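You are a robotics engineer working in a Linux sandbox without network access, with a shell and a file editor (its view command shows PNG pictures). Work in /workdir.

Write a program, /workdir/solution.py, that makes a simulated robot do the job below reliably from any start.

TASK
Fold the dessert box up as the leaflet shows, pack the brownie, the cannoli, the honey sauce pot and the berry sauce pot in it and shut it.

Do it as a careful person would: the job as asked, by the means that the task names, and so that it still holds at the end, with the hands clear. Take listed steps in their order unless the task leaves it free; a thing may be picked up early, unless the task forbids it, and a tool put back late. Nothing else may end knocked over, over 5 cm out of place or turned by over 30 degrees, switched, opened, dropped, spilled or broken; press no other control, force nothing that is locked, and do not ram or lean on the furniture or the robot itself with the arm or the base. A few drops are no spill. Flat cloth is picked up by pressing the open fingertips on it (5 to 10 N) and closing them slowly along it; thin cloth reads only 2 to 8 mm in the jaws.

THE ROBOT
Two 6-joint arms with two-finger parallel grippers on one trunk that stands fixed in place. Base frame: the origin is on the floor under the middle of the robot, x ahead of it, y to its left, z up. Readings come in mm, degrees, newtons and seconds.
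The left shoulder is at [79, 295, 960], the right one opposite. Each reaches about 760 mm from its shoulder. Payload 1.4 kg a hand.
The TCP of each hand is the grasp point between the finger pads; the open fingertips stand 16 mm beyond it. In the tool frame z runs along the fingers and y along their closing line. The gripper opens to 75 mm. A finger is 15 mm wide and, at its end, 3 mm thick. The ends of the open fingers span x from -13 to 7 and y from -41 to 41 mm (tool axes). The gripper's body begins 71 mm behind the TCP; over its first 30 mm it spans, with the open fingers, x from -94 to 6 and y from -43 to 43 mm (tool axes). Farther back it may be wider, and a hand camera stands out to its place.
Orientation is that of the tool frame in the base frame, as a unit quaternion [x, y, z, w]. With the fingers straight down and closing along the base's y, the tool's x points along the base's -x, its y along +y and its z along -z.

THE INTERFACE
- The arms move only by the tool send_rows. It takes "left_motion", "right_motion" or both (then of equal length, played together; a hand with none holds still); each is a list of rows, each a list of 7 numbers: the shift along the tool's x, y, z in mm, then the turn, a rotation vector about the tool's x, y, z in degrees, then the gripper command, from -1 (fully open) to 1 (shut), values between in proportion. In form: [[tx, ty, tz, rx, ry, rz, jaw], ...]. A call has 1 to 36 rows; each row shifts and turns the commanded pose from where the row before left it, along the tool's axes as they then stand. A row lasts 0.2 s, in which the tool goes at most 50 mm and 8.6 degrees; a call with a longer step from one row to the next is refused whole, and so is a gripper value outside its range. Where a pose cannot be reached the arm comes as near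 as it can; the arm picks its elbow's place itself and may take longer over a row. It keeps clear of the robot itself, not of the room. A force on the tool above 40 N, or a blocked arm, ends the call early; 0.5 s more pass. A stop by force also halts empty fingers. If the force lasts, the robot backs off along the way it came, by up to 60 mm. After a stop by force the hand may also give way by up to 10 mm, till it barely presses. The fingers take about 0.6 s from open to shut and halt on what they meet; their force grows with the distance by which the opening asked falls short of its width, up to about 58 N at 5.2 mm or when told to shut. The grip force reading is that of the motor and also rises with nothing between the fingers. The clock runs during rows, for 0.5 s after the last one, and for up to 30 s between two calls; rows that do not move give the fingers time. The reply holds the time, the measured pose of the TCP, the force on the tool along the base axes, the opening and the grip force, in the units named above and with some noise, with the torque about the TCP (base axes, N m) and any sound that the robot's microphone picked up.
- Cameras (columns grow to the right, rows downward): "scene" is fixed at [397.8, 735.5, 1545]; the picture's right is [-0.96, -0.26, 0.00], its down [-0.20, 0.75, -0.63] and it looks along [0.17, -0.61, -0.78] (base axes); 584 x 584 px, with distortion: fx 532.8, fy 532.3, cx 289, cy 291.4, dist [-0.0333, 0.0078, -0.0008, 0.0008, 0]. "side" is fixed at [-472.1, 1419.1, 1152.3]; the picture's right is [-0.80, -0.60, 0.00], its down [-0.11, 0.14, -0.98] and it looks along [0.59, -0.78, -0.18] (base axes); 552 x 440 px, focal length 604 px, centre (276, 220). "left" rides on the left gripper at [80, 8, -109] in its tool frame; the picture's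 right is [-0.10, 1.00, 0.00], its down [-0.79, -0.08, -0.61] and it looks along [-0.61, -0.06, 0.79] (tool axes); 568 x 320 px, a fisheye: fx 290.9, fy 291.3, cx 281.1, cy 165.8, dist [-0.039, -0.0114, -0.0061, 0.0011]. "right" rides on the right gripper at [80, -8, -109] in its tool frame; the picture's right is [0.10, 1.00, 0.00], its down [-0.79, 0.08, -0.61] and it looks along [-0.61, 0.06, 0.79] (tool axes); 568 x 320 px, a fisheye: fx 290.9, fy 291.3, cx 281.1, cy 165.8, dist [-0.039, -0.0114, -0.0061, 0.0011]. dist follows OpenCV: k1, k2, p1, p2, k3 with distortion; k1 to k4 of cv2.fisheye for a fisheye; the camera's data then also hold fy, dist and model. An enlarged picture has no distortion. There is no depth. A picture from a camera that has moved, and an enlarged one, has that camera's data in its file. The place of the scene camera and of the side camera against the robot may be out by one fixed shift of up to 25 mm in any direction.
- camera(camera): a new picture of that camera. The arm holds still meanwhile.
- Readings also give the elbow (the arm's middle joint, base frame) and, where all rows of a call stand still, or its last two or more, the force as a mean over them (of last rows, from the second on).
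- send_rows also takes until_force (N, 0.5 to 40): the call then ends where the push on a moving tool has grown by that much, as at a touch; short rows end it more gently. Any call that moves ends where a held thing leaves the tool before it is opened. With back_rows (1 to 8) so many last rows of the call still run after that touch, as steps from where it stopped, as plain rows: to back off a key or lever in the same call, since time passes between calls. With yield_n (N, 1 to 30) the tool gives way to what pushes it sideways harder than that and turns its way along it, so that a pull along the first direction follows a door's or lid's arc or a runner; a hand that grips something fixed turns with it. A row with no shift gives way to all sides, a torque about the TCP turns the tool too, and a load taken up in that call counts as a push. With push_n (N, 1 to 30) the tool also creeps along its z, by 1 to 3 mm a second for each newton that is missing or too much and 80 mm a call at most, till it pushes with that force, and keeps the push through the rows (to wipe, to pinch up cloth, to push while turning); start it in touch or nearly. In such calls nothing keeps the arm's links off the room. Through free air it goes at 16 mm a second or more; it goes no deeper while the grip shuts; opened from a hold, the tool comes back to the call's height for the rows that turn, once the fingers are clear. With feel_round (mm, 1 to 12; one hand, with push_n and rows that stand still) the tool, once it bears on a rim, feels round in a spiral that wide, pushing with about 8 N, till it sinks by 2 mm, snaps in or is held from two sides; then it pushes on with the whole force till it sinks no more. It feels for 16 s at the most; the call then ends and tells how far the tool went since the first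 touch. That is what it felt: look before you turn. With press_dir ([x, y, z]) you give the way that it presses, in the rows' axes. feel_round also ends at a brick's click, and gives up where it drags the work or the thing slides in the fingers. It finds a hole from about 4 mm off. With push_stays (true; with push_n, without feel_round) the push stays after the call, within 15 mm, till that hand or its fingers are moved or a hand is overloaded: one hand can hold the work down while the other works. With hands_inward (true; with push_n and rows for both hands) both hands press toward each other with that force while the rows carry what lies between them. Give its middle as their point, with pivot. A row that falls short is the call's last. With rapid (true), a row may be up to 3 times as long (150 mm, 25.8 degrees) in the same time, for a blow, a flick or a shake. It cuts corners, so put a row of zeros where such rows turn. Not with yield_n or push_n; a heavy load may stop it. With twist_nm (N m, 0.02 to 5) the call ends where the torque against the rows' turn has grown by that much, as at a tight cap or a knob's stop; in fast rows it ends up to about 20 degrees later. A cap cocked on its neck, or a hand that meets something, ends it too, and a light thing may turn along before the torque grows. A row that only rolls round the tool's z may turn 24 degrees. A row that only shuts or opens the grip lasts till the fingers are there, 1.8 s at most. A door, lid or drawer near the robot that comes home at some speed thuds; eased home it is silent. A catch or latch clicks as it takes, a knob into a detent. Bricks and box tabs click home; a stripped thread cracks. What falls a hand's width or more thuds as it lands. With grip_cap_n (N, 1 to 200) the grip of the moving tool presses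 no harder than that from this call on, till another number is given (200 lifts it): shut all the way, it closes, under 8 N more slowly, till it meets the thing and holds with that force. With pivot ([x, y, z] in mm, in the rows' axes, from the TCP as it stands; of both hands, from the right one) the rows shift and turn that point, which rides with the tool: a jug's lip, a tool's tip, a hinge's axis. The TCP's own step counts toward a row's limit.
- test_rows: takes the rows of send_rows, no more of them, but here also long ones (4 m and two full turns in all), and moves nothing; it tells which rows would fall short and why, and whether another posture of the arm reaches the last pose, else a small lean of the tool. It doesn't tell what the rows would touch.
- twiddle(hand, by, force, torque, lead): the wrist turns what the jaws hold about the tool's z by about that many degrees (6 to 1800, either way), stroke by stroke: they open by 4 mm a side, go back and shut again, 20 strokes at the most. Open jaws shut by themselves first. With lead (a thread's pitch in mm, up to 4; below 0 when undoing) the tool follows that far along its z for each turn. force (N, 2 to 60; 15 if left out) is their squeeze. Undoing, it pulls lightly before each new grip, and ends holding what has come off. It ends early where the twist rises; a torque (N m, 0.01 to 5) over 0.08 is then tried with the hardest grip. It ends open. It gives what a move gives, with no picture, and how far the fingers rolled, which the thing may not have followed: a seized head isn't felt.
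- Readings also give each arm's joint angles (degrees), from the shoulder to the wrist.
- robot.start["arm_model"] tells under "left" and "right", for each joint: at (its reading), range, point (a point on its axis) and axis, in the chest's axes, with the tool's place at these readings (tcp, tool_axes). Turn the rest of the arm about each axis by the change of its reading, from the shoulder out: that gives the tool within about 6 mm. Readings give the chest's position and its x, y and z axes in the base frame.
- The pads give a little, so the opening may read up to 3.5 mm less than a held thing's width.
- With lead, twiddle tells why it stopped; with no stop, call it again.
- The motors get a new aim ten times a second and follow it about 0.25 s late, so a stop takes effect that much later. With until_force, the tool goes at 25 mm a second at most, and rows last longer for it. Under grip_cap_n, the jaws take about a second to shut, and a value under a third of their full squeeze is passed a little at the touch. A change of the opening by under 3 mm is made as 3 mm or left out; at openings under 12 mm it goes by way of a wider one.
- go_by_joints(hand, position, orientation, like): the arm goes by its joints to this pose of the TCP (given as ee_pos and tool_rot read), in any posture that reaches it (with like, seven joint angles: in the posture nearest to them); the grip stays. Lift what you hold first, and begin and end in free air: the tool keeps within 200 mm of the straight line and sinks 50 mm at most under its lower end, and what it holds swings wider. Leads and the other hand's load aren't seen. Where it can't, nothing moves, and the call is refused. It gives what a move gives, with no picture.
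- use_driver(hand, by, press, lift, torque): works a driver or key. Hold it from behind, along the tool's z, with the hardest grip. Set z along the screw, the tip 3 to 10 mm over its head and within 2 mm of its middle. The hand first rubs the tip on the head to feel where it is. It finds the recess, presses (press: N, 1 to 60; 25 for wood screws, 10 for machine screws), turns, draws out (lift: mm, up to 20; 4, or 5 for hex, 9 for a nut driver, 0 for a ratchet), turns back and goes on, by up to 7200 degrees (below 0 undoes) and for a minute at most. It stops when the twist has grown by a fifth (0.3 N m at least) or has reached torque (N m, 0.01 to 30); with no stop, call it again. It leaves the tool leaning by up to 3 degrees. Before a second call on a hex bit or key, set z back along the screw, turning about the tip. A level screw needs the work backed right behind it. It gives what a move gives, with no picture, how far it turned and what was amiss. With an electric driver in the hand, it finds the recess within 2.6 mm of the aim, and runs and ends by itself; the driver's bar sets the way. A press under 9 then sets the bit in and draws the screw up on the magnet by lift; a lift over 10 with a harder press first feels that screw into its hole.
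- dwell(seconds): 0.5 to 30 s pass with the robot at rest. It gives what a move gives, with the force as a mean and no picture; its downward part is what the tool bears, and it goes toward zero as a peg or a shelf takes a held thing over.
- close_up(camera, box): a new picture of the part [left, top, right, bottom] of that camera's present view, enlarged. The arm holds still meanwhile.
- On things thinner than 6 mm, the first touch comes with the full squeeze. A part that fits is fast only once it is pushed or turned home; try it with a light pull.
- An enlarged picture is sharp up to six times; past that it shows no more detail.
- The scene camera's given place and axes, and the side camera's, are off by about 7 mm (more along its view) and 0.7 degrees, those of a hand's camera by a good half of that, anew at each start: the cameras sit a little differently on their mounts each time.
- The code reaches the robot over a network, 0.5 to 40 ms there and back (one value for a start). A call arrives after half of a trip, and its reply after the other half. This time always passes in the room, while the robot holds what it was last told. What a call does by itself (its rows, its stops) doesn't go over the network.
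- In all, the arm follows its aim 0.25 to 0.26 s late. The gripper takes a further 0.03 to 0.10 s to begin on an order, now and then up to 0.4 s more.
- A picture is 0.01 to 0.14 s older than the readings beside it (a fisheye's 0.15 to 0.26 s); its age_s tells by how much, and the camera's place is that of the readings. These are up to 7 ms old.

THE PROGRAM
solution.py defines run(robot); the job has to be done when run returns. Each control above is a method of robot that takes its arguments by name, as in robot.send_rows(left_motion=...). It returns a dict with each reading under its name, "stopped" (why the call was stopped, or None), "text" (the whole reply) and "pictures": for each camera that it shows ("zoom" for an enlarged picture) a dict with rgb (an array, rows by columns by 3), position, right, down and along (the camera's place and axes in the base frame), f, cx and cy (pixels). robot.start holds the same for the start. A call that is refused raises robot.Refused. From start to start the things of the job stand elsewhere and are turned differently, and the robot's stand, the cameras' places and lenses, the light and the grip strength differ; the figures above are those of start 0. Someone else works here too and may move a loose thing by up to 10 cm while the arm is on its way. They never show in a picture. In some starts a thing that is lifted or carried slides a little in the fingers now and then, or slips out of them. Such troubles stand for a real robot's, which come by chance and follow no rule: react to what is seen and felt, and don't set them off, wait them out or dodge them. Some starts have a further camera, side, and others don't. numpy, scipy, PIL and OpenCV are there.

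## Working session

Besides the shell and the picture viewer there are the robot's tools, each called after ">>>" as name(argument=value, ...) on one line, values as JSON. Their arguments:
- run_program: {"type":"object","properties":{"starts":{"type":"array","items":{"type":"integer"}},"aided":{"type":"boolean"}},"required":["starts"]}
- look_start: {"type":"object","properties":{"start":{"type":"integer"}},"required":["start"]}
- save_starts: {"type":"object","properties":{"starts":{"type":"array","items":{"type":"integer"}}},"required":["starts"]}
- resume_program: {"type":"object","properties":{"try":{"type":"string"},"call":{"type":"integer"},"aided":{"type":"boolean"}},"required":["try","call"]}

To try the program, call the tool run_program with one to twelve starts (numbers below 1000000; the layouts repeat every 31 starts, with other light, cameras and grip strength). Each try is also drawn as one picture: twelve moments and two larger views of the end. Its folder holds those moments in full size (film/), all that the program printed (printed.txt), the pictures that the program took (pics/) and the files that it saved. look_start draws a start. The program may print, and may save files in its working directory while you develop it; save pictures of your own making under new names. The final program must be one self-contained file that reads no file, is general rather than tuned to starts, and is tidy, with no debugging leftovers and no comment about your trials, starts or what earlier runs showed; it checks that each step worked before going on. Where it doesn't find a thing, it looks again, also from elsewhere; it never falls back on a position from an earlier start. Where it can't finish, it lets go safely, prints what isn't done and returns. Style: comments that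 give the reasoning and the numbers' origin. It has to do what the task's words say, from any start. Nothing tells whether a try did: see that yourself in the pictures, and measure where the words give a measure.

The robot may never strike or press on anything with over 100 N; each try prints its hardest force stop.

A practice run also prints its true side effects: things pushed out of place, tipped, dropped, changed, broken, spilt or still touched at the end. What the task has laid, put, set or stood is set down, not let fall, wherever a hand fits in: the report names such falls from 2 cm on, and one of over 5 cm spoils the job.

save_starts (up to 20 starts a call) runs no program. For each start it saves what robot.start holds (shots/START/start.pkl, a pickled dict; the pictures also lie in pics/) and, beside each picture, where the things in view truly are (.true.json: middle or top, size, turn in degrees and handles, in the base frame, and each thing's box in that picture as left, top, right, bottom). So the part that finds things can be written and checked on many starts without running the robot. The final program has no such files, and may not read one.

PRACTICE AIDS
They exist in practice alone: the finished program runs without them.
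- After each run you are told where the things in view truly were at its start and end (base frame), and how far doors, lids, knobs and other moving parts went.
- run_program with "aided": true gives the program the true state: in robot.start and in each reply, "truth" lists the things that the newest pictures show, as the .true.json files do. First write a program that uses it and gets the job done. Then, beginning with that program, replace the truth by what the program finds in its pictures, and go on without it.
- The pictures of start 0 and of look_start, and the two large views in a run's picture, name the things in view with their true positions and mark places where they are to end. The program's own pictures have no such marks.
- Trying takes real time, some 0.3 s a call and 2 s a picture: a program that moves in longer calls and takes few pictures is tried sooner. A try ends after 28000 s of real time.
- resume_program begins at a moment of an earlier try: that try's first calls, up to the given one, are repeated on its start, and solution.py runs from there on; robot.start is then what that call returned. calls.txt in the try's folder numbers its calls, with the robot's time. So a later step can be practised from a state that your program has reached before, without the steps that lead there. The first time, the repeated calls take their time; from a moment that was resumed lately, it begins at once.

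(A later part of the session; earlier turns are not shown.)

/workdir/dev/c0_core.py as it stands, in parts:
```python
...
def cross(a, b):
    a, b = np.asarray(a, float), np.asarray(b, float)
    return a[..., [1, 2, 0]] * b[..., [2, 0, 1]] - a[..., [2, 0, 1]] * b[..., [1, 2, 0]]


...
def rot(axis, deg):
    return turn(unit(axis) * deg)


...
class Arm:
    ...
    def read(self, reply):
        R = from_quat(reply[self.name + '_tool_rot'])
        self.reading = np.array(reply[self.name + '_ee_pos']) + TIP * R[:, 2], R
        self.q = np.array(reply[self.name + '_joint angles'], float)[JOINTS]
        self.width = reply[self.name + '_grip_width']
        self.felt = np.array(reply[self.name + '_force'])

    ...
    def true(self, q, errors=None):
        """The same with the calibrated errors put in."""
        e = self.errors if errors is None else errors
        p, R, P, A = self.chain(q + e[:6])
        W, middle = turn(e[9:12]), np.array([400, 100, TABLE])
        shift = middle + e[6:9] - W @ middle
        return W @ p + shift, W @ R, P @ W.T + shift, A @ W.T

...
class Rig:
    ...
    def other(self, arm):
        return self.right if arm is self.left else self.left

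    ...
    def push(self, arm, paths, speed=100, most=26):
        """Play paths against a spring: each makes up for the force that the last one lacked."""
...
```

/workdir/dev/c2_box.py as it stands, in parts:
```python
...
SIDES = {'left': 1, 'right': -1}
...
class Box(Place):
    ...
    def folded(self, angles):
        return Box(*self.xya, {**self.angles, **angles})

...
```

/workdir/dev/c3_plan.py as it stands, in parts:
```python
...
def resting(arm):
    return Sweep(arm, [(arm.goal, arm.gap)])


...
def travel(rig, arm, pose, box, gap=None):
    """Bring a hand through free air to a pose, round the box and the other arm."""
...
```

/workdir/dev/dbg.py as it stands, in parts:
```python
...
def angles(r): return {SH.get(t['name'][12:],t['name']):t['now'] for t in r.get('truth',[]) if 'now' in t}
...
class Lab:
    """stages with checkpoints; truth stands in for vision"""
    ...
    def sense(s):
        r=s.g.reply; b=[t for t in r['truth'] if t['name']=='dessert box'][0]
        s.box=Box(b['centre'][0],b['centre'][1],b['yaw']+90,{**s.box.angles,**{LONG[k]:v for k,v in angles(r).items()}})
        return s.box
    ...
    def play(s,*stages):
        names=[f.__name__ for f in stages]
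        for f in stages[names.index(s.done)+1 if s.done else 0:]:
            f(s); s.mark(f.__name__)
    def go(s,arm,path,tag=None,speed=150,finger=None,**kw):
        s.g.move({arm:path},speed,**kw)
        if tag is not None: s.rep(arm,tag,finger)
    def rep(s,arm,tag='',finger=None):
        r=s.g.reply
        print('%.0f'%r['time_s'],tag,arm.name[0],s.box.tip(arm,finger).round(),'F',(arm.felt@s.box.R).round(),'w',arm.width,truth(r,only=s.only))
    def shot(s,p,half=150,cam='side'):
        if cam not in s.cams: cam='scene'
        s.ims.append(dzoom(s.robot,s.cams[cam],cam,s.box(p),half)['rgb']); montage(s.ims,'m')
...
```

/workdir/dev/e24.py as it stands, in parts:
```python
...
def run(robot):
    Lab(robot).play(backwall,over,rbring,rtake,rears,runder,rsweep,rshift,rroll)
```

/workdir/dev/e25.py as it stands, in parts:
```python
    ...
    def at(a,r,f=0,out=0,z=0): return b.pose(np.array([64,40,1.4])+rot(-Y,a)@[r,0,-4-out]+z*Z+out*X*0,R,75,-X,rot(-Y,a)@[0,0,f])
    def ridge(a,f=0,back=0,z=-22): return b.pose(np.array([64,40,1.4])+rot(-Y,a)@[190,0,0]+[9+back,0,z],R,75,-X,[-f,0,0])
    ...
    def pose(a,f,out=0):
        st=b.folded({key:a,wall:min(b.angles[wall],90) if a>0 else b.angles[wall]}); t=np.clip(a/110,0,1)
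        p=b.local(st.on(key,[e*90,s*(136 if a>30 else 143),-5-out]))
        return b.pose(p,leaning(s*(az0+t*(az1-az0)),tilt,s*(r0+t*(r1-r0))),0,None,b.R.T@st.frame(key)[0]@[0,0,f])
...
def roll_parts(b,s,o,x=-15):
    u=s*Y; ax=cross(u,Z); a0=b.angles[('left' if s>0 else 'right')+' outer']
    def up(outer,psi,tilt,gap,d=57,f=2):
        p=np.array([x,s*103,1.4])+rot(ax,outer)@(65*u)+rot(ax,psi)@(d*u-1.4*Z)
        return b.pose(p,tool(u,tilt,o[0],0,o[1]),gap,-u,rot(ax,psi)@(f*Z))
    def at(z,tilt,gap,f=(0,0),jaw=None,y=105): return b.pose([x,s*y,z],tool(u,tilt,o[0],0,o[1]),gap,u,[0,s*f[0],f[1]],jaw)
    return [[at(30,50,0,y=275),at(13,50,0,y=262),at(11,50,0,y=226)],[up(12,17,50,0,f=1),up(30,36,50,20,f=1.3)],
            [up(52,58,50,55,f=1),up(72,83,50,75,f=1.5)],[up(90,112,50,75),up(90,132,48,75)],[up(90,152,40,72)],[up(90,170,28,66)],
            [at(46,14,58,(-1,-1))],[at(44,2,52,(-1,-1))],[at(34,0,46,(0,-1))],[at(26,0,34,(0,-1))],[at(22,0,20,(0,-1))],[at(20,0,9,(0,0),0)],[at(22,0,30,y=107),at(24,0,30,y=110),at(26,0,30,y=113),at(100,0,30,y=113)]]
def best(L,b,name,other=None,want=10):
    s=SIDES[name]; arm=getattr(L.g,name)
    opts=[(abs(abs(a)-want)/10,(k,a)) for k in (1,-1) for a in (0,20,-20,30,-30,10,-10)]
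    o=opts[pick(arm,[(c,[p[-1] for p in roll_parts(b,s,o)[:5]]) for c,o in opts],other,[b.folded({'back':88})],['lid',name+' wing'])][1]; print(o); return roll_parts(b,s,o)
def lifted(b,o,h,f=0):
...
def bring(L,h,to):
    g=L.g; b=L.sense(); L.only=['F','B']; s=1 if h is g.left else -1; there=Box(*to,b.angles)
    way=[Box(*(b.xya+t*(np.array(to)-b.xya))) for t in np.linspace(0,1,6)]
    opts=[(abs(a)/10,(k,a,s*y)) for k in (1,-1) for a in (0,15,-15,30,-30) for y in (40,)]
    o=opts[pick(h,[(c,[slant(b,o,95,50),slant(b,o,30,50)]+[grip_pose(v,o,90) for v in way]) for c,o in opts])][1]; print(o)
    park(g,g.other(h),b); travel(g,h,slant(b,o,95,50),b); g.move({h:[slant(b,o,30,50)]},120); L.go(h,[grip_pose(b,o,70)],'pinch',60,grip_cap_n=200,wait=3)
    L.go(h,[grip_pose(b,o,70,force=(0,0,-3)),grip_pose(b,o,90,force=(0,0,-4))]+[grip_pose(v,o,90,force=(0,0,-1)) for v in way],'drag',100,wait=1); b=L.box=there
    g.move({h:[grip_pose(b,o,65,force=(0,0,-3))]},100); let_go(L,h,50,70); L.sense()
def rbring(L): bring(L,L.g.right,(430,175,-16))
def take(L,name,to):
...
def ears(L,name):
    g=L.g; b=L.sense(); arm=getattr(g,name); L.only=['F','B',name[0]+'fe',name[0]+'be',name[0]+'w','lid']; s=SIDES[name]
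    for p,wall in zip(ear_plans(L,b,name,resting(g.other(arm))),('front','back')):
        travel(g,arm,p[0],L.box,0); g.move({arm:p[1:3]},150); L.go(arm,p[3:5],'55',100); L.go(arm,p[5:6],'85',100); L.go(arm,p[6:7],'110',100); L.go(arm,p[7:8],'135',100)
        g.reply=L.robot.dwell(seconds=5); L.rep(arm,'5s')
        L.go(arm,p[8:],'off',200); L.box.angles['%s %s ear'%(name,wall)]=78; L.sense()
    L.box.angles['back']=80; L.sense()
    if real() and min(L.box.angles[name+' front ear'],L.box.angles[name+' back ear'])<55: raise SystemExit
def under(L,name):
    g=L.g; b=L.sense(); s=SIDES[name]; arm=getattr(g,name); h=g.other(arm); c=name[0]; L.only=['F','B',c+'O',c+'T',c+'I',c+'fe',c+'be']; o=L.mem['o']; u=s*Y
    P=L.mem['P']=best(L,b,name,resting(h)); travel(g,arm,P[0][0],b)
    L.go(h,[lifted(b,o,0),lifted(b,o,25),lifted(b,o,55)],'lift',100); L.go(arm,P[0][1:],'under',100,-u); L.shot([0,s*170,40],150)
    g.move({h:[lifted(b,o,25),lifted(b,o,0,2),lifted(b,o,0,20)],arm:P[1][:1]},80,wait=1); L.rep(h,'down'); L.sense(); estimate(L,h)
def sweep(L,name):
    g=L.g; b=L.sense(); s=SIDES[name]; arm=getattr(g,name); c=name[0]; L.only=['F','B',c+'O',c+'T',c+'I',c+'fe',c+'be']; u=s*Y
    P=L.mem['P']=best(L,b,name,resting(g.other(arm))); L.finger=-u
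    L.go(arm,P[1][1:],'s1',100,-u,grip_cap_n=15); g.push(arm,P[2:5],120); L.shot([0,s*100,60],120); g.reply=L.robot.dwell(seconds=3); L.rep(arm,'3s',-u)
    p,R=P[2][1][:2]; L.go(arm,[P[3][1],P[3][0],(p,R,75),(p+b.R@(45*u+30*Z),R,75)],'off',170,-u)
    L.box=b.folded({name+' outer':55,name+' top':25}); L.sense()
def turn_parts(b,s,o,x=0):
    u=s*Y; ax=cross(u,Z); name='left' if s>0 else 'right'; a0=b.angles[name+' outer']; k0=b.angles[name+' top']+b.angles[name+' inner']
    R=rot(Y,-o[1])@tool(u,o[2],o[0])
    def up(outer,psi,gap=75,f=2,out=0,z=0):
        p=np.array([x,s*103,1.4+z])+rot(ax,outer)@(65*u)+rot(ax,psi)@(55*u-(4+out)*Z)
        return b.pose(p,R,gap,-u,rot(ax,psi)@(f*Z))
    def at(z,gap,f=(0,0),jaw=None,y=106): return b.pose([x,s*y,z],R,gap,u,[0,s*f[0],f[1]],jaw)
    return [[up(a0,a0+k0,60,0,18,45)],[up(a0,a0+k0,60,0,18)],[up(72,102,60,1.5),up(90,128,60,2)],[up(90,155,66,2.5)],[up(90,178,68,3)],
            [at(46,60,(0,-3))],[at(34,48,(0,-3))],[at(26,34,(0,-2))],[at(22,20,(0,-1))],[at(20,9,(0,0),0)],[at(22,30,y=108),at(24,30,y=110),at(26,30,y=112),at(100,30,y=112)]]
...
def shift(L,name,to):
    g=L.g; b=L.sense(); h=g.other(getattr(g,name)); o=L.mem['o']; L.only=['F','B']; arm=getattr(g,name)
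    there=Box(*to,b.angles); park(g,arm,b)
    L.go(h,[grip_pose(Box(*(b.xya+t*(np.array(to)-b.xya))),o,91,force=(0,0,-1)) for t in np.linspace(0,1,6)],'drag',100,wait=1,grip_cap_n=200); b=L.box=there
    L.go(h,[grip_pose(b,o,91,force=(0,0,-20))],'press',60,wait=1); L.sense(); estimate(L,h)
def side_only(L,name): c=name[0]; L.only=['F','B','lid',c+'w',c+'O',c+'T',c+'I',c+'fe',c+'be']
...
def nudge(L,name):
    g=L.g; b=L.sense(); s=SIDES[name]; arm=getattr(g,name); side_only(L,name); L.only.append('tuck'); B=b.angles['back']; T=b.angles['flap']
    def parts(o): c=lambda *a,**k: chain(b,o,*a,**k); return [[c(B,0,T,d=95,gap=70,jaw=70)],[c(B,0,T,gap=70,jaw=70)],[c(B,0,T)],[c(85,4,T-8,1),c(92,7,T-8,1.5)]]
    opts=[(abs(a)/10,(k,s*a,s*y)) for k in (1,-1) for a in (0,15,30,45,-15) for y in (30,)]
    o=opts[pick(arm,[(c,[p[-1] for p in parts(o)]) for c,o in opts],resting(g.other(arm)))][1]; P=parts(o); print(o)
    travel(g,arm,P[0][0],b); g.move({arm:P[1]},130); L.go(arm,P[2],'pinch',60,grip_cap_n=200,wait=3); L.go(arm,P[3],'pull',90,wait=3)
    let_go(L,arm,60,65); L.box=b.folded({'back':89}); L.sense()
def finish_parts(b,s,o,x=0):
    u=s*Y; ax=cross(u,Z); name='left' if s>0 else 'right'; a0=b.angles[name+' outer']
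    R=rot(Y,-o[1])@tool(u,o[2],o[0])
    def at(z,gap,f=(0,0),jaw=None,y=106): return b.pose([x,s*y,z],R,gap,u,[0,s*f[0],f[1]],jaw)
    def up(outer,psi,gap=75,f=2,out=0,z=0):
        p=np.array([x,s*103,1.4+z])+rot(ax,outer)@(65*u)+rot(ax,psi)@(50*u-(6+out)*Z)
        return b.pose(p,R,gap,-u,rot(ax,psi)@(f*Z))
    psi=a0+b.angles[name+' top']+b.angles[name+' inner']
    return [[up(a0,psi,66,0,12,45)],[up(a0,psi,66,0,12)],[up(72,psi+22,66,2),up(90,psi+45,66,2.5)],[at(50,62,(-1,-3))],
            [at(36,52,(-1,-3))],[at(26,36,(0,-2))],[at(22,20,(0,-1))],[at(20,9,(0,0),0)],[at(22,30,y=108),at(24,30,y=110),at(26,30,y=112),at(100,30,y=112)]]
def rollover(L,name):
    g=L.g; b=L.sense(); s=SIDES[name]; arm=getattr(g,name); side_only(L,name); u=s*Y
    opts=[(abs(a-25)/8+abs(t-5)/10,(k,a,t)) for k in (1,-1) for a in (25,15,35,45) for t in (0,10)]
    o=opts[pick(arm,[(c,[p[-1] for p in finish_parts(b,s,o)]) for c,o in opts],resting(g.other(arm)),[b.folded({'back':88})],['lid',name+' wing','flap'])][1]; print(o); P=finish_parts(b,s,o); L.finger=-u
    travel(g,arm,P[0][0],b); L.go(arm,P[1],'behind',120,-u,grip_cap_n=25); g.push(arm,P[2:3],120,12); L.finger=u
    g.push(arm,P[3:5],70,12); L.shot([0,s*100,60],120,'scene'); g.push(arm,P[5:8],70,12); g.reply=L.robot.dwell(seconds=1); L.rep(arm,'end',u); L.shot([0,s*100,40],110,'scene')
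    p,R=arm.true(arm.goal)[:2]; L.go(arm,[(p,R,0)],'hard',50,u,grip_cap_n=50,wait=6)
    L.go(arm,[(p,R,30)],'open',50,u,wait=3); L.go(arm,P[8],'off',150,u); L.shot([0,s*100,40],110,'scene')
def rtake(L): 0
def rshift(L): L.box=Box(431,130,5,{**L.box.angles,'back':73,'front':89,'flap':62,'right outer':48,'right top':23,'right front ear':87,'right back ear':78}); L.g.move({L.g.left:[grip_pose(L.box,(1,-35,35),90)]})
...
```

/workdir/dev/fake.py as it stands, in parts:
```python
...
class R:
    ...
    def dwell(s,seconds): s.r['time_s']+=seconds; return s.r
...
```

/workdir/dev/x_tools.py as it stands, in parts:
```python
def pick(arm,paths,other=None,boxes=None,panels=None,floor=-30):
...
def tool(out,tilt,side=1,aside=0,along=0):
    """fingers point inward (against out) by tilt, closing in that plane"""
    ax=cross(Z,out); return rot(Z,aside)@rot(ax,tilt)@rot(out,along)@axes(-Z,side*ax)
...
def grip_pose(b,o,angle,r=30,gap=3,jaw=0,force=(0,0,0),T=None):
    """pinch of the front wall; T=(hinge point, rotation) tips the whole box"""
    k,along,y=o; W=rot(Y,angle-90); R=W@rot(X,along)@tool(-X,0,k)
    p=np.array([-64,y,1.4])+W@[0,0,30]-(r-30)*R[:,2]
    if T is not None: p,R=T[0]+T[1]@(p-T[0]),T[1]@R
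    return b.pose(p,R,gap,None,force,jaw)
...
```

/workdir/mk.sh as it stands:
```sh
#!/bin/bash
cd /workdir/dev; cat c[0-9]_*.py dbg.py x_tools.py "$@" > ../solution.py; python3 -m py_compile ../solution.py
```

View /workdir/runs/045_start21/m.png

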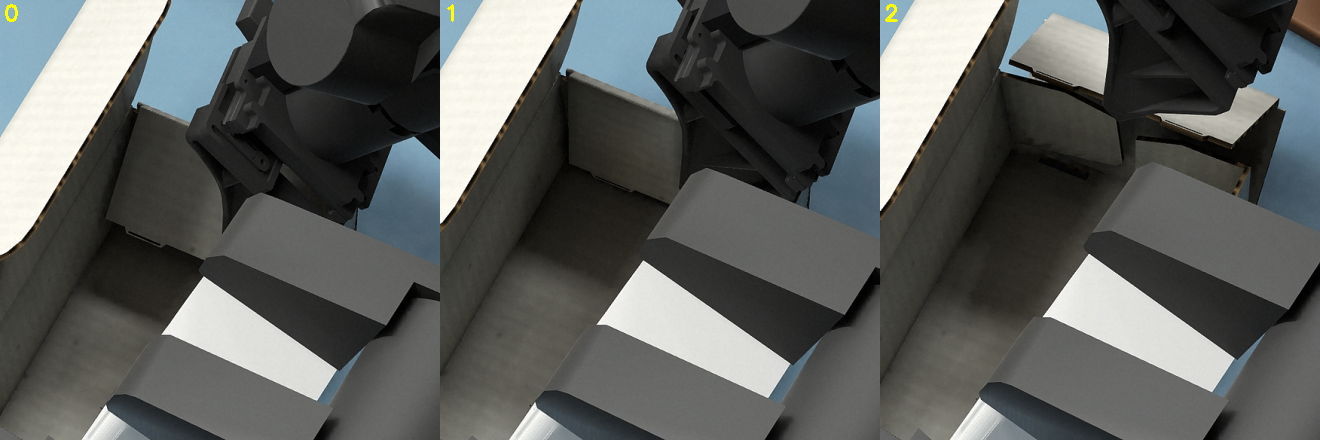

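```bash
cd /workdir
python3 - <<'E'
s=open('dev/e25.py').read()
a=s.index('def sweep(L'); b=s.index('def turn_parts')
s=s[:a]+'''def sweep(L,name):
    g=L.g; b=L.sense(); s=SIDES[name]; arm=getattr(g,name); side_only(L,name); u=s*Y
    P=L.mem['P']=best(L,b,name,resting(g.other(arm))); L.finger=-u
    L.go(arm,P[1][1:],'s1',100,-u); g.push(arm,P[2:6],120,10); g.reply=L.robot.dwell(seconds=3); L.rep(arm,'3s',-u)
    L.go(arm,P[6],'off',170,-u)
    L.box=b.folded({name+' outer':52,name+' top':25,name+' inner':45}); L.sense()
'''+s[b:]
a=s.index("    return [[at(30,50,0,y=275)"); b=s.index('def best(L')
s=s[:a]+'''    return [[at(30,50,0,y=275),at(13,50,0,y=262),at(11,50,0,y=226)],[up(12,17,50,0,f=1),up(30,36,50,0,f=1.3)],
            [up(52,58,50,0,f=1),up(72,83,50,0,f=1.5)],[up(90,112,50,0),up(90,135,48,0,54)],[up(90,165,42,0,52,2.5)],[up(90,197,36,0,50,3)],
            [up(88,160,42,0,52,1),up(70,125,46,0,54,0),at(125,50,0,y=160),at(150,50,0,y=200)]]
'''+s[b:]
s=s.replace("np.array([x,s*103,1.4])+rot(ax,outer)@(65*u)+rot(ax,psi)@(d*u-1.4*Z)","np.array([x,s*103,1.4])+rot(ax,outer)@(65*u)+rot(ax,psi)@(d*u-4*Z)")
s=s.replace("roll_parts(b,s,o)[:5]]","roll_parts(b,s,o)[:6]]")
s=s.replace("o,91,force=(0,0,-1)) for t in np.linspace(0,1,6)],'drag',100,wait=1,grip_cap_n=200); b=L.box=there\n    L.go(h,[grip_pose(b,o,91,","o,91,force=(0,0,-1)) for t in np.linspace(0,1,6)],'drag',100,wait=1,grip_cap_n=200); b=L.box=there\n    L.go(h,[grip_pose(b,o,94,")
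s=s[:s.index('def rtake(L): 0')]+'''def rtake(L): take(L,'right',(420,175,-16))
def rears(L): ears(L,'right')
def runder(L): under(L,'right')
def rsweep(L): sweep(L,'right')
def rshift(L): shift(L,'right',(410,130,5))
def rnudge(L): nudge(L,'right')
def rroll(L): rollover(L,'right')
def run(robot):
    Lab(robot).play(backwall,over,rbring,rtake,rears,runder,rsweep,rshift,rnudge,rroll)
'''
s=s.replace("bring(L,L.g.right,(430,175,-16))","bring(L,L.g.right,(415,175,-16))")
open('dev/e26.py','w').write(s)
E
./mk.sh e26.py; time python3 dev/fake.py 21 v 2>&1 | grep -v '^[0-9]' | tail -32; ls dev/ck | grep over
```

```text
pick 18.5 1 [32. 59. 99. 99.]
(1, 15, -40)
pick 4.006278905267514 12 [48. 10. 99.  4.]
(-1, 10)
pick 19.0 16 [109.  38.  99.  40.]
(-65, -80, 25, -30, 0)
pick 20 0 [89. 30. 99. 27.]
(-80, -20, 50, 90, 30)
[34, 34, 34, 51, 51, 51, 16, 16, 16, 61, 61, 64, 64, 64]
pick 19.0 6 [69. 29. 36. 90.]
(1, -35, 35)
  est [424.3 174.6] -16.3 82 z 37.8 true [420. 175. -16.]
pick 19.0 16 [109.  38.  40.  40.]
(-65, -80, 25, -30, 0)
pick 20 0 [89. 30. 81. 27.]
(-80, -20, 50, 90, 30)
pick 4.006278905267514 12 [48. 10. 73.  4.]
(-1, 10)
  est [409.8 177.1] -16.8 92 z 18.8 true [420. 175. -16.]
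pick 4.006278905267514 12 [48. 10. 71.  4.]
(-1, 10)
  est [406.5 127. ] 5.5 97 z 28.3 true [410. 130.   5.]
pick 15.5 8 [ 82. 141.  24.  99.]
(-1, -45, -30)
pick 17.0 15 [93. 26. 50. 21.]
(-1, 45, 10)
fake ok 21 140 s 72 calls
21_over_123.1.pkl
21_over_127.7.pkl
21_over_128.6.pkl
21_over_129.2.pkl
21_over_70.2.pkl
21_over_88.6.pkl
21_over_91.7.pkl
21_over_93.2.pkl
25_over_81.2.pkl
real	0m3.617s
user	0m3.601s
sys	0m0.103s
```

>>> resume_program(try="040_start21", call=65, aided=true)

```text
start 21: the program ran to its end; ended at 252 s after 66 calls; force stops 0; side effects: dessert box front is still touched; dessert box left front ear is still touched; picture: runs/046_start21/film.png
truly, at the start (base frame, mm): dessert box middle [386.0, 152.0, 741.0], turned -87.0 degrees; brownie middle [471.0, -182.0, 762.0], turned -103.0 degrees; dessert box inside top [390.0, 152.0, 743.0], turned -87.0 degrees; cannoli middle [546.0, -178.0, 763.0], turned -91.0 degrees; honey sauce pot middle [399.0, -141.0, 762.0], turned -95.0 degrees; berry sauce pot middle [329.0, -190.0, 762.0], turned -95.0 degrees; dessert box front wall middle [290.0, 147.0, 741.0], turned to 0.0 degrees (shut 90.0, open 0.0); dessert box right front ear middle [297.0, 19.0, 741.0], turned to -0.0 degrees (shut 90.0, open 0.0); dessert box right outer wall middle [392.0, 16.0, 741.0], turned to 0.0 degrees (shut 90.0, open 0.0); dessert box left front ear middle [284.0, 276.0, 741.0], turned to -0.0 degrees (shut 90.0, open 0.0); dessert box left outer wall middle [379.0, 288.0, 741.0], turned to 0.0 degrees (shut 90.0, open 0.0); dessert box right wall top middle [394.0, -20.0, 741.0], turned to 0.0 degrees (shut 90.0, open 0.0); dessert box back wall middle [482.0, 157.0, 741.0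], turned to -0.0 degrees (shut 90.0, open 0.0); dessert box left wall top middle [378.0, 324.0, 741.0], turned to 0.0 degrees (shut 90.0, open 0.0); dessert box right inner wall middle [396.0, -55.0, 741.0], turned to 0.0 degrees (shut 90.0, open 0.0); dessert box right back ear middle [487.0, 28.0, 741.0], turned to 0.0 degrees (shut 90.0, open 0.0)
truly, at the end (base frame, mm): dessert box middle [418.0, 128.0, 741.0], turned -86.0 degrees; brownie middle [471.0, -182.0, 762.0], turned -103.0 degrees; cannoli middle [546.0, -179.0, 763.0], turned -91.0 degrees; honey sauce pot middle [399.0, -141.0, 762.0], turned -95.0 degrees; berry sauce pot middle [329.0, -191.0, 762.0], turned -95.0 degrees; dessert box front wall middle [355.0, 123.0, 774.0], turned to 91.3 degrees (shut 90.0, open 0.0); dessert box right wall top middle [426.0, 24.0, 807.0], turned to 78.4 degrees (shut 90.0, open 0.0); dessert box right inner wall middle [424.0, 57.0, 796.0], turned to 37.3 degrees (shut 90.0, open 0.0); dessert box right lid wing middle [490.0, 17.0, 870.0], turned to -1.1 degrees (shut 90.0, open 0.0); dessert box left front ear middle [345.0, 251.0, 773.0], turned to -0.0 degrees (shut 90.0, open 0.0); dessert box right outer wall middle [426.0, 23.0, 774.0], turned to 86.1 degrees (shut 90.0, open 0.0); dessert box right front ear middle [392.0, 25.0, 772.0], turned to 89.4 degrees (shut 90.0, open 0.0); dessert box right back ear middle [461.0, 31.0, 772.0], turned to 89.4 degrees (shut 90.0, open 0.0); dessert box left outer wall middle [408.0, 264.0, 742.0], turned to 0.1 degrees (shut 90.0, open 0.0); dessert box lid middle [480.0, 133.0, 869.0], turned to 0.9 degrees (shut 90.0, open 0.0); dessert box back wall middle [482.0, 133.0, 774.0], turned to 90.4 degrees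 (shut 90.0, open 0.0)
truly, parts that move: dessert box front wall turns from 90 (shut) to 0 (open) degrees: 0 at the start, 0 to 92.2 on the way, 91.3 at the end; dessert box right front ear turns from 90 (shut) to 0 (open) degrees: -0 at the start, -0 to 150.5 on the way, 89.4 at the end; dessert box right outer wall turns from 90 (shut) to 0 (open) degrees: 0 at the start, 0 to 90.4 on the way, 86.1 at the end; dessert box left front ear turns from 90 (shut) to 0 (open) degrees: -0 at the start, -1.3 to 0.3 on the way, -0 at the end; dessert box left outer wall turns from 90 (shut) to 0 (open) degrees: 0 at the start, 0 to 1.6 on the way, 0.1 at the end; dessert box right wall top turns from 90 (shut) to 0 (open) degrees: 0 at the start, -0.2 to 91.7 on the way, 78.4 at the end; dessert box back wall turns from 90 (shut) to 0 (open) degrees: -0 at the start, -0 to 98.1 on the way, 90.4 at the end; dessert box left wall top turns from 90 (shut) to 0 (open) degrees: 0 at the start, 0 to 0.4 on the way, 0.3 at the end
7   push [-15. -59.  52.] w0 e [ 0. -5. -4.] f [ 0. -2. -3.] B=86 F=90 rI=21 rO=86 rT=92 rbe=89 rfe=89 rw=1
211 3s r [-15. -59.  52.] F [-2. -5.  3.] w 0.0 B=86 F=90 rI=21 rO=86 rT=92 rbe=89 rfe=89 rw=1
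213 off r [ -13. -198.  157.] F [ 3.  4. -0.] w 0.0 box(434,169,742,y-17,t0) B=86 F=90 rI=9 rT=51 rfe=88 rw=1
## rsweep: call 107 t 212.9 box(434,169,742,y-17,t0) B=86 F=90 rI=9 rT=51 rfe=88 rw=1
219 drag l [-79. -34.  36.] F [3. 3. 2.] w 2.2 box(418,129,742,y5,t0) B=85 F=89
220 press l [-56.  33.  37.] F [-5.  4. 24.] w 2.2 box(418,129,741,y5,t0) B=85 F=92
  est [416.  127.6] 4.4 93 z 36.8 true [418. 129.   5.]
## rshift: call 110 t 220.5 box(418,129,741,y5,t0) B=85 F=92 lbe=-32 rfe=88
pick 12.809187434724251 8 [ 79. 134.  17.  99.]
(-1, -45, -30)
228 pinch r [ 53. -33. 202.] F [-4. -6. -0.] w 2.2 B=85 F=92 rfe=88 rw=1 tuck=63
230 pull r [ 10. -33. 201.] F [ 6.  4. -1.] w 2.2 box(418,129,742,y5,t0) B=92 F=92 lid=8 rfe=88 rw=-9 tuck=54
## rnudge: call 115 t 232.0 box(418,129,741,y5,t0) B=92 F=92 lid=1 rfe=88 rw=-1 tuck=58
pick 17.0 15 [91. 26. 55. 21.]
(-1, 45, 10)
237 behind r [  -9. -147.   94.] F [0. 0. 2.] w 66.2 B=92 F=92 rI=9 rO=45 rT=50 rbe=88 rfe=88 rw=-1
238   push [ -8. -64.  79.] w66 e [ -8.  -4. -12.] f [-0.  1. -2.] F=92 lid=1 rI=13 rO=73 rT=80 rbe=89 rfe=89 rw=-1
239   push [  11. -120.   61.] w63 e [ 12. -13.  10.] f [ 0.  1. -3.] F=92 lid=1 rI=29 rO=73 rT=76 rbe=89 rfe=89 rw=-1
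240   push [  27. -101.   64.] w52 e [27.  5. 29.] f [ 0.  3. -5.] B=91 F=92 lid=1 rI=16 rO=90 rT=69 rbe=90 rfe=90 rw=-1
242   push [  33. -101.   63.] w38 e [33.  6. 37.] f [ 0.  0. -2.] B=91 F=92 lid=1 rI=18 rO=90 rT=68 rbe=90 rfe=90 rw=-1
242   push [  36. -100.   64.] w25 e [36.  8. 43.] f [-1.  1. -5.] box(419,129,741,y5,t0) B=91 F=92 lid=1 rI=20 rO=90 rT=69 rbe=90 rfe=90 rw=-1
244   push [ 41. -99.  65.] w12 e [41.  8. 46.] f [ -1.   3. -10.] B=91 F=92 lid=1 rI=23 rO=90 rT=71 rbe=90 rfe=90 rw=-1
245 end r [ 41. -99.  65.] F [-3. -7. 22.] w 11.8 box(418,129,741,y5,t0) B=91 F=91 lid=1 rI=62 rO=90 rT=72 rbe=90 rfe=90 rw=-1
247 hard r [ 18. -71.  41.] F [3. 4. 1.] w 0.6 B=91 F=91 lid=1 rI=61 rO=89 rT=74 rbe=90 rfe=90 rw=-1
249 open r [ 18. -73.  42.] F [2. 6. 2.] w 29.2 box(419,129,741,y5,t0) B=91 F=91 lid=1 rI=54 rO=87 rT=81 rbe=89 rfe=90 rw=-1
251 off r [   0. -104.  101.] F [-1. -1. -3.] w 29.6 box(418,128,741,y4,t0) F=91 lid=1 rI=39 rO=86 rT=79 rbe=89 rfe=89 rw=-1
## rroll: call 131 t 251.9 box(418,128,741,y4,t0) F=91 lid=1 rI=37 rO=86 rT=78 rbe=89 rfe=89 rw=-1
```

```bash
cd /workdir; grep -v '^pick\|^(' runs/046_start21/printed.txt | sed -n '8,36p' | cut -c1-150
```

```text
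161 press l [-58.  34.  37.] F [ 4.  2. 14.] w 2.2 B=89 F=82
  est [429.  170.9] -16.5 82 z 37.3 true [430. 168. -17.]
## rtake: call 79 t 160.6 box(430,168,742,y-17,t0) B=89 F=82 lbe=-39
167 55 r [ -39. -121.   32.] F [-4. -7.  1.] w 0.0 box(430,168,741,y-17,t0) B=89 F=82 rbe=-38 rfe=77 rw=1
168 85 r [ -33. -100.   35.] F [-3. -8.  1.] w 0.0 B=89 F=82 rbe=-38 rfe=110 rw=1
168 110 r [-36. -83.  35.] F [-2. -8.  1.] w 0.0 box(430,168,742,y-17,t0) B=89 F=82 rbe=-38 rfe=130 rw=1
169 135 r [-46. -69.  32.] F [-2. -8.  1.] w 0.0 B=89 F=82 rbe=-38 rfe=150 rw=1
175 5s r [-46. -69.  32.] F [-2. -8.  1.] w 0.0 B=89 F=82 rbe=-38 rfe=150 rw=1
176 off r [ -52. -149.   25.] F [ 3.  6. -1.] w 0.0 box(430,168,741,y-17,t0) B=89 F=82 rbe=-38 rfe=88 rw=1
184 55 r [  21. -120.   26.] F [ 3.  4. -4.] w 0.0 box(430,169,742,y-17,t0) B=90 F=82 rbe=74 rfe=88 rw=1
185 85 r [ 21. -96.  36.] F [-2. -4.  2.] w 0.0 box(430,169,741,y-17,t0) B=90 F=82 rbe=104 rfe=88 rw=1
186 110 r [ 27. -75.  42.] F [-2. -6.  3.] w 0.0 B=83 F=82 rbe=127 rfe=88 rw=1
186 135 r [ 40. -69.  41.] F [-3. -6.  2.] w 0.0 box(430,169,742,y-17,t0) B=82 F=82 rbe=140 rfe=88 rw=1
192 5s r [ 40. -69.  41.] F [-3. -6.  2.] w 0.0 B=82 F=82 rbe=140 rfe=88 rw=1
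193 off r [  53. -156.   20.] F [ 3.  4. -4.] w 0.0 B=82 F=82 rbe=81 rfe=82 rw=1
## rears: call 95 t 193.1 box(430,169,742,y-17,t0) B=82 F=82 rbe=81 rfe=82 rw=1
197 lift l [-48.  37.  83.] F [-1.  0. -4.] w 2.2 box(444,167,767,y-17,t19) B=90 F=70 rfe=82
199 under r [ -19. -231.    5.] F [-1. -3.  4.] w 0.0 box(444,167,767,y-17,t20) B=90 F=70 rfe=82
201 down l [-60.  36.  36.] F [ 1.  1. 23.] w 2.2 box(435,169,742,y-16,t0) B=90 F=91 rI=7 rO=13 rT=8 rbe=81 rfe=82
  est [434.1 169.1] -16.6 90 z 36.2 true [435. 169. -16.]
## runder: call 100 t 201.2 box(435,169,742,y-16,t0) B=90 F=91 rI=7 rO=13 rT=8 rbe=81 rfe=82
202 s1 r [ -22. -207.   63.] F [ 3.  2. -5.] w 0.0 B=89 F=90 rI=10 rO=26 rT=11 rbe=82 rfe=83 rw=1
204   push [ -17. -130.  124.] w0 e [-2.  4.  5.] f [0. 1. 0.] box(435,169,742,y-17,t0) B=86 F=90 rI=8 rO=71 rT=9 rbe=87 rfe=88 rw=1
205   push [-16. -65. 109.] w0 e [-1.  3.  2.] f [ 0.  1. -2.] F=90 rI=14 rO=90 rT=26 rbe=90 rfe=90 rw=1
206   push [-14. -56.  79.] w0 e [ 1. -3. -4.] f [ 0.  0. -3.] F=90 rI=13 rO=90 rT=61 rbe=90 rfe=90 rw=1
207   push [-15. -59.  52.] w0 e [ 0. -5. -4.] f [ 0. -2. -3.] B=86 F=90 rI=21 rO=86 rT=92 rbe=89 rfe=89 rw=1
211 3s r [-15. -59.  52.] F [-2. -5.  3.] w 0.0 B=86 F=90 rI=21 rO=86 rT=92 rbe=89 rfe=89 rw=1
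213 off r [ -13. -198.  157.] F [ 3.  4. -0.] w 0.0 box(434,169,742,y-17,t0) B=86 F=90 rI=9 rT=51 rfe=88 rw=1
## rsweep: call 107 t 212.9 box(434,169,742,y-17,t0) B=86 F=90 rI=9 rT=51 rfe=88 rw=1
```

View /workdir/runs/046_start21/m.png

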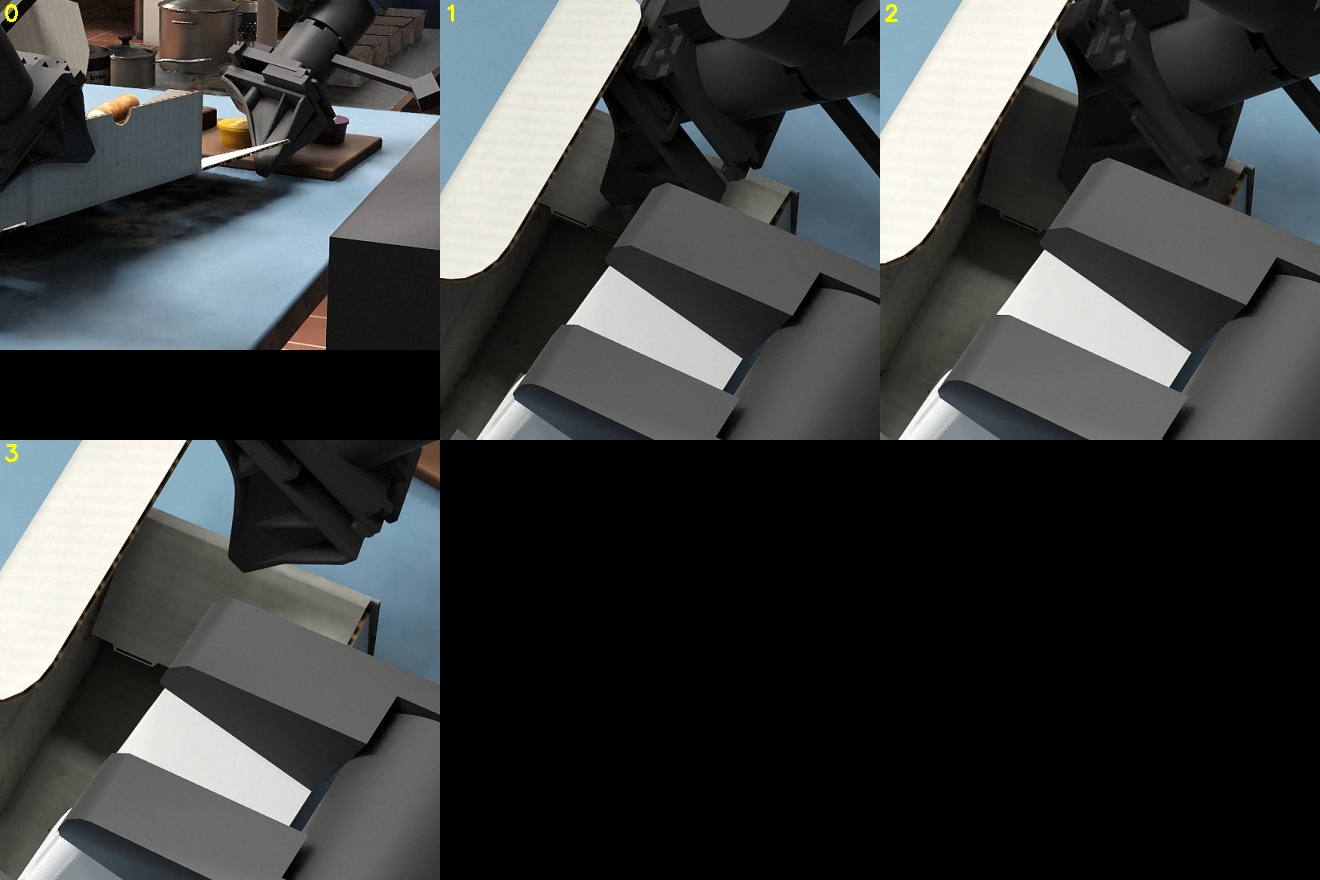

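```bash
cd /workdir
python3 - <<'E'
s=open('dev/e26.py').read()
a=s.index('def finish_parts'); b=s.index('def rtake(L)')
s=s[:a]+'''def finish_parts(b,s,o,x=-8):
    u=s*Y; ax=cross(u,Z); name='left' if s>0 else 'right'; a0=b.angles[name+' outer']
    R=lambda tilt: rot(Y,-np.interp(tilt,[0,40],[o[1],o[2]]))@tool(u,tilt,o[0])
    def at(z,tilt,gap,f=(0,0),jaw=None,y=106): return b.pose([x,s*y,z],R(tilt),gap,u,[0,s*f[0],f[1]],jaw)
    def up(outer,psi,tilt,gap=75,f=2,out=0,z=0):
        p=np.array([x,s*103,1.4+z])+rot(ax,outer)@(65*u)+rot(ax,psi)@(52*u-(6+out)*Z)
        return b.pose(p,R(tilt),gap,-u,rot(ax,psi)@(f*Z))
    psi=a0+b.angles[name+' top']+b.angles[name+' inner']; end=at(22,0,34,y=112); z=end[1][:,2]
    return [[up(a0,psi,40,75,0,22,30)],[up(a0,psi,40,75,0,12)],[up(68,psi+28,40,75,1.5),up(86,160,38,75,2)],[up(90,188,28,72,2.5)],[at(33,15,58,(-1.5,-2))],
            [at(28,5,48,(-1.5,-2))],[at(24,0,34,(0,-1.5))],[at(22,0,20,(0,-1))],[at(21,0,9,(0,0),0)],[end,(end[0]-85*z,*end[1:])]]
def rollover(L,name):
    g=L.g; b=L.sense(); s=SIDES[name]; arm=getattr(g,name); side_only(L,name); u=s*Y
    opts=[(abs(a-25)/8+abs(t-20)/10,(k,a,t)) for k in (1,-1) for a in (25,15,35,45) for t in (10,20,30)]
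    o=opts[pick(arm,[(c,[p[-1] for p in finish_parts(b,s,o)]) for c,o in opts],resting(g.other(arm)),[b.folded({'back':90})],['lid',name+' wing','flap'])][1]; print(o); P=finish_parts(b,s,o); L.finger=-u
    travel(g,arm,P[0][0],b); L.go(arm,P[1],'behind',120,-u,grip_cap_n=25); g.push(arm,P[2:4],120,12); L.finger=u
    g.push(arm,P[4:6],70,12); L.shot([0,s*100,60],120,'scene'); g.push(arm,P[6:9],70,12); g.reply=L.robot.dwell(seconds=1); L.rep(arm,'end',u); L.shot([0,s*100,40],110,'scene')
    p,R=arm.true(arm.goal)[:2]; L.go(arm,[(p,R,0)],'hard',50,u,grip_cap_n=50,wait=6)
    L.go(arm,[(p,R,30)],'open',50,u,wait=3); L.go(arm,P[9],'off',150,u); L.shot([0,s*100,40],110,'scene')
'''+s[b:]
s=s.replace("rshift,rnudge,rroll","rshift,rroll")
open('dev/e26.py','w').write(s)
E
./mk.sh e26.py; time python3 dev/fake.py 21 v 2>&1 | grep -v '^[0-9]' | tail -3
```

```text
pick 14.811526434771448 20 [102.  19.  32.  17.]
(-1, 35, 30)
fake ok 21 130 s 68 calls
real	0m3.382s
user	0m3.416s
sys	0m0.070s
```

>>> resume_program(try="046_start21", call=110, aided=true)

```text
start 21: the program crashed; ended at 231 s after 8 calls; force stops 0; side effects: dessert box front is still touched; dessert box right side is still touched; dessert box right inner is still touched; dessert box left front ear is still touched; picture: runs/047_start21/film.png
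truly, at the start (base frame, mm): dessert box middle [386.0, 152.0, 741.0], turned -87.0 degrees; brownie middle [471.0, -182.0, 762.0], turned -103.0 degrees; dessert box inside top [390.0, 152.0, 743.0], turned -87.0 degrees; cannoli middle [546.0, -178.0, 763.0], turned -91.0 degrees; honey sauce pot middle [399.0, -141.0, 762.0], turned -95.0 degrees; berry sauce pot middle [329.0, -190.0, 762.0], turned -95.0 degrees; dessert box front wall middle [290.0, 147.0, 741.0], turned to 0.0 degrees (shut 90.0, open 0.0); dessert box right front ear middle [297.0, 19.0, 741.0], turned to -0.0 degrees (shut 90.0, open 0.0); dessert box right outer wall middle [392.0, 16.0, 741.0], turned to 0.0 degrees (shut 90.0, open 0.0); dessert box left front ear middle [284.0, 276.0, 741.0], turned to -0.0 degrees (shut 90.0, open 0.0); dessert box left outer wall middle [379.0, 288.0, 741.0], turned to 0.0 degrees (shut 90.0, open 0.0); dessert box right wall top middle [394.0, -20.0, 741.0], turned to 0.0 degrees (shut 90.0, open 0.0); dessert box back wall middle [482.0, 157.0, 741.0], turned to -0.0 degrees (shut 90.0, open 0.0); dessert box left wall top middle [378.0, 324.0, 741.0], turned to 0.0 degrees (shut 90.0, open 0.0); dessert box right inner wall middle [396.0, -55.0, 741.0], turned to 0.0 degrees (shut 90.0, open 0.0); dessert box right back ear middle [487.0, 28.0, 741.0], turned to 0.0 degrees (shut 90.0, open 0.0)
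truly, at the end (base frame, mm): dessert box middle [418.0, 129.0, 742.0], turned -85.0 degrees; brownie middle [471.0, -182.0, 762.0], turned -103.0 degrees; cannoli middle [546.0, -179.0, 763.0], turned -91.0 degrees; honey sauce pot middle [399.0, -141.0, 762.0], turned -95.0 degrees; berry sauce pot middle [329.0, -191.0, 762.0], turned -95.0 degrees; dessert box right inner wall middle [425.0, 47.0, 786.0], turned to 100.0 degrees (shut 90.0, open 0.0); dessert box right wall top middle [427.0, 25.0, 809.0], turned to 44.5 degrees (shut 90.0, open 0.0); dessert box right outer wall middle [427.0, 24.0, 774.0], turned to 86.9 degrees (shut 90.0, open 0.0); dessert box right front ear middle [393.0, 26.0, 772.0], turned to 89.5 degrees (shut 90.0, open 0.0); dessert box front wall middle [355.0, 124.0, 774.0], turned to 91.5 degrees (shut 90.0, open 0.0); dessert box right back ear middle [465.0, 32.0, 775.0], turned to 89.1 degrees (shut 90.0, open 0.0); dessert box left front ear middle [345.0, 252.0, 773.0], turned to 0.3 degrees (shut 90.0, open 0.0); dessert box right lid wing middle [503.0, 20.0, 870.0], turned to 1.1 degrees (shut 90.0, open 0.0); dessert box back wall middle [485.0, 135.0, 774.0], turned to 84.9 degrees (shut 90.0, open 0.0); dessert box left outer wall middle [407.0, 265.0, 742.0], turned to 0.1 degrees (shut 90.0, open 0.0); dessert box lid middle [494.0, 136.0, 868.0], turned to -0.3 degrees (shut 90.0, open 0.0)
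truly, parts that move: dessert box front wall turns from 90 (shut) to 0 (open) degrees: 0 at the start, 0 to 92.2 on the way, 91.5 at the end; dessert box right front ear turns from 90 (shut) to 0 (open) degrees: -0 at the start, -0 to 150.5 on the way, 89.5 at the end; dessert box right outer wall turns from 90 (shut) to 0 (open) degrees: 0 at the start, 0 to 90.4 on the way, 86.9 at the end; dessert box left front ear turns from 90 (shut) to 0 (open) degrees: -0 at the start, -1.3 to 0.3 on the way, 0.3 at the end; dessert box left outer wall turns from 90 (shut) to 0 (open) degrees: 0 at the start, 0 to 1.6 on the way, 0.1 at the end; dessert box right wall top turns from 90 (shut) to 0 (open) degrees: 0 at the start, -0.2 to 91.7 on the way, 44.5 at the end; dessert box back wall turns from 90 (shut) to 0 (open) degrees: -0 at the start, -0 to 98.1 on the way, 84.9 at the end; dessert box left wall top turns from 90 (shut) to 0 (open) degrees: 0 at the start, 0 to 0.4 on the way, 0.3 at the end
pick 14.153370247439799 20 [97. 27. 35. 16.]
(-1, 35, 30)
225 behind r [ -14. -144.   99.] F [ 2. -1.  3.] w 74.8 box(418,129,741,y5,t0) B=85 F=92 rI=9 rO=45 rT=51 rbe=81 rfe=88 rw=1
226   push [-17. -65.  78.] w75 e [-10.  -5. -12.] f [-0.  1. -2.] B=84 F=92 rI=12 rO=77 rT=76 rbe=87 rfe=89 rw=1
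227   push [-13. -53.  64.] w72 e [-5. -2. -1.] f [ 0. -0. -2.] B=84 F=92 rI=20 rO=80 rT=81 rbe=88 rfe=89 rw=1
228   push [   1. -110.   37.] w59 e [ 9. -3.  5.] f [ 0.  2. -2.] B=84 F=92 rI=45 rO=81 rT=70 rbe=88 rfe=89 rw=1
229   push [   1. -108.   36.] w49 e [ 9. -1.  8.] f [-1.  2. -2.] B=84 F=92 rI=75 rO=84 rT=54 rbe=89 rfe=89 rw=1
  !! 231.4 stopped in row 1 (right hand): the held thing left the tool; the commanded pose is now the measured one
stop
```

```bash
cd /workdir; python3 - <<'E'
s=open('dev/e26.py').read()
s=s.replace("rshift,rroll","rshift,rnudge,rroll")
s=s.replace("g.push(arm,P[4:6],70,12); L.shot([0,s*100,60],120,'scene'); g.push(arm,P[6:9],70,12);","g.push(arm,P[4:5],70,12); globals()['STRICT']=False; g.push(arm,[sum(P[5:9],[])],70,12) or g.push(arm,[sum(P[7:9],[])],70,12);")
open('dev/e26.py','w').write(s)
E
./mk.sh e26.py; time python3 dev/fake.py 21 v 2>&1 | grep -v '^[0-9]' | tail -3
```

```text
pick 14.811526434771448 20 [102.  19.  32.  17.]
(-1, 35, 30)
fake ok 21 140 s 70 calls
real	0m3.580s
user	0m3.599s
sys	0m0.085s
```

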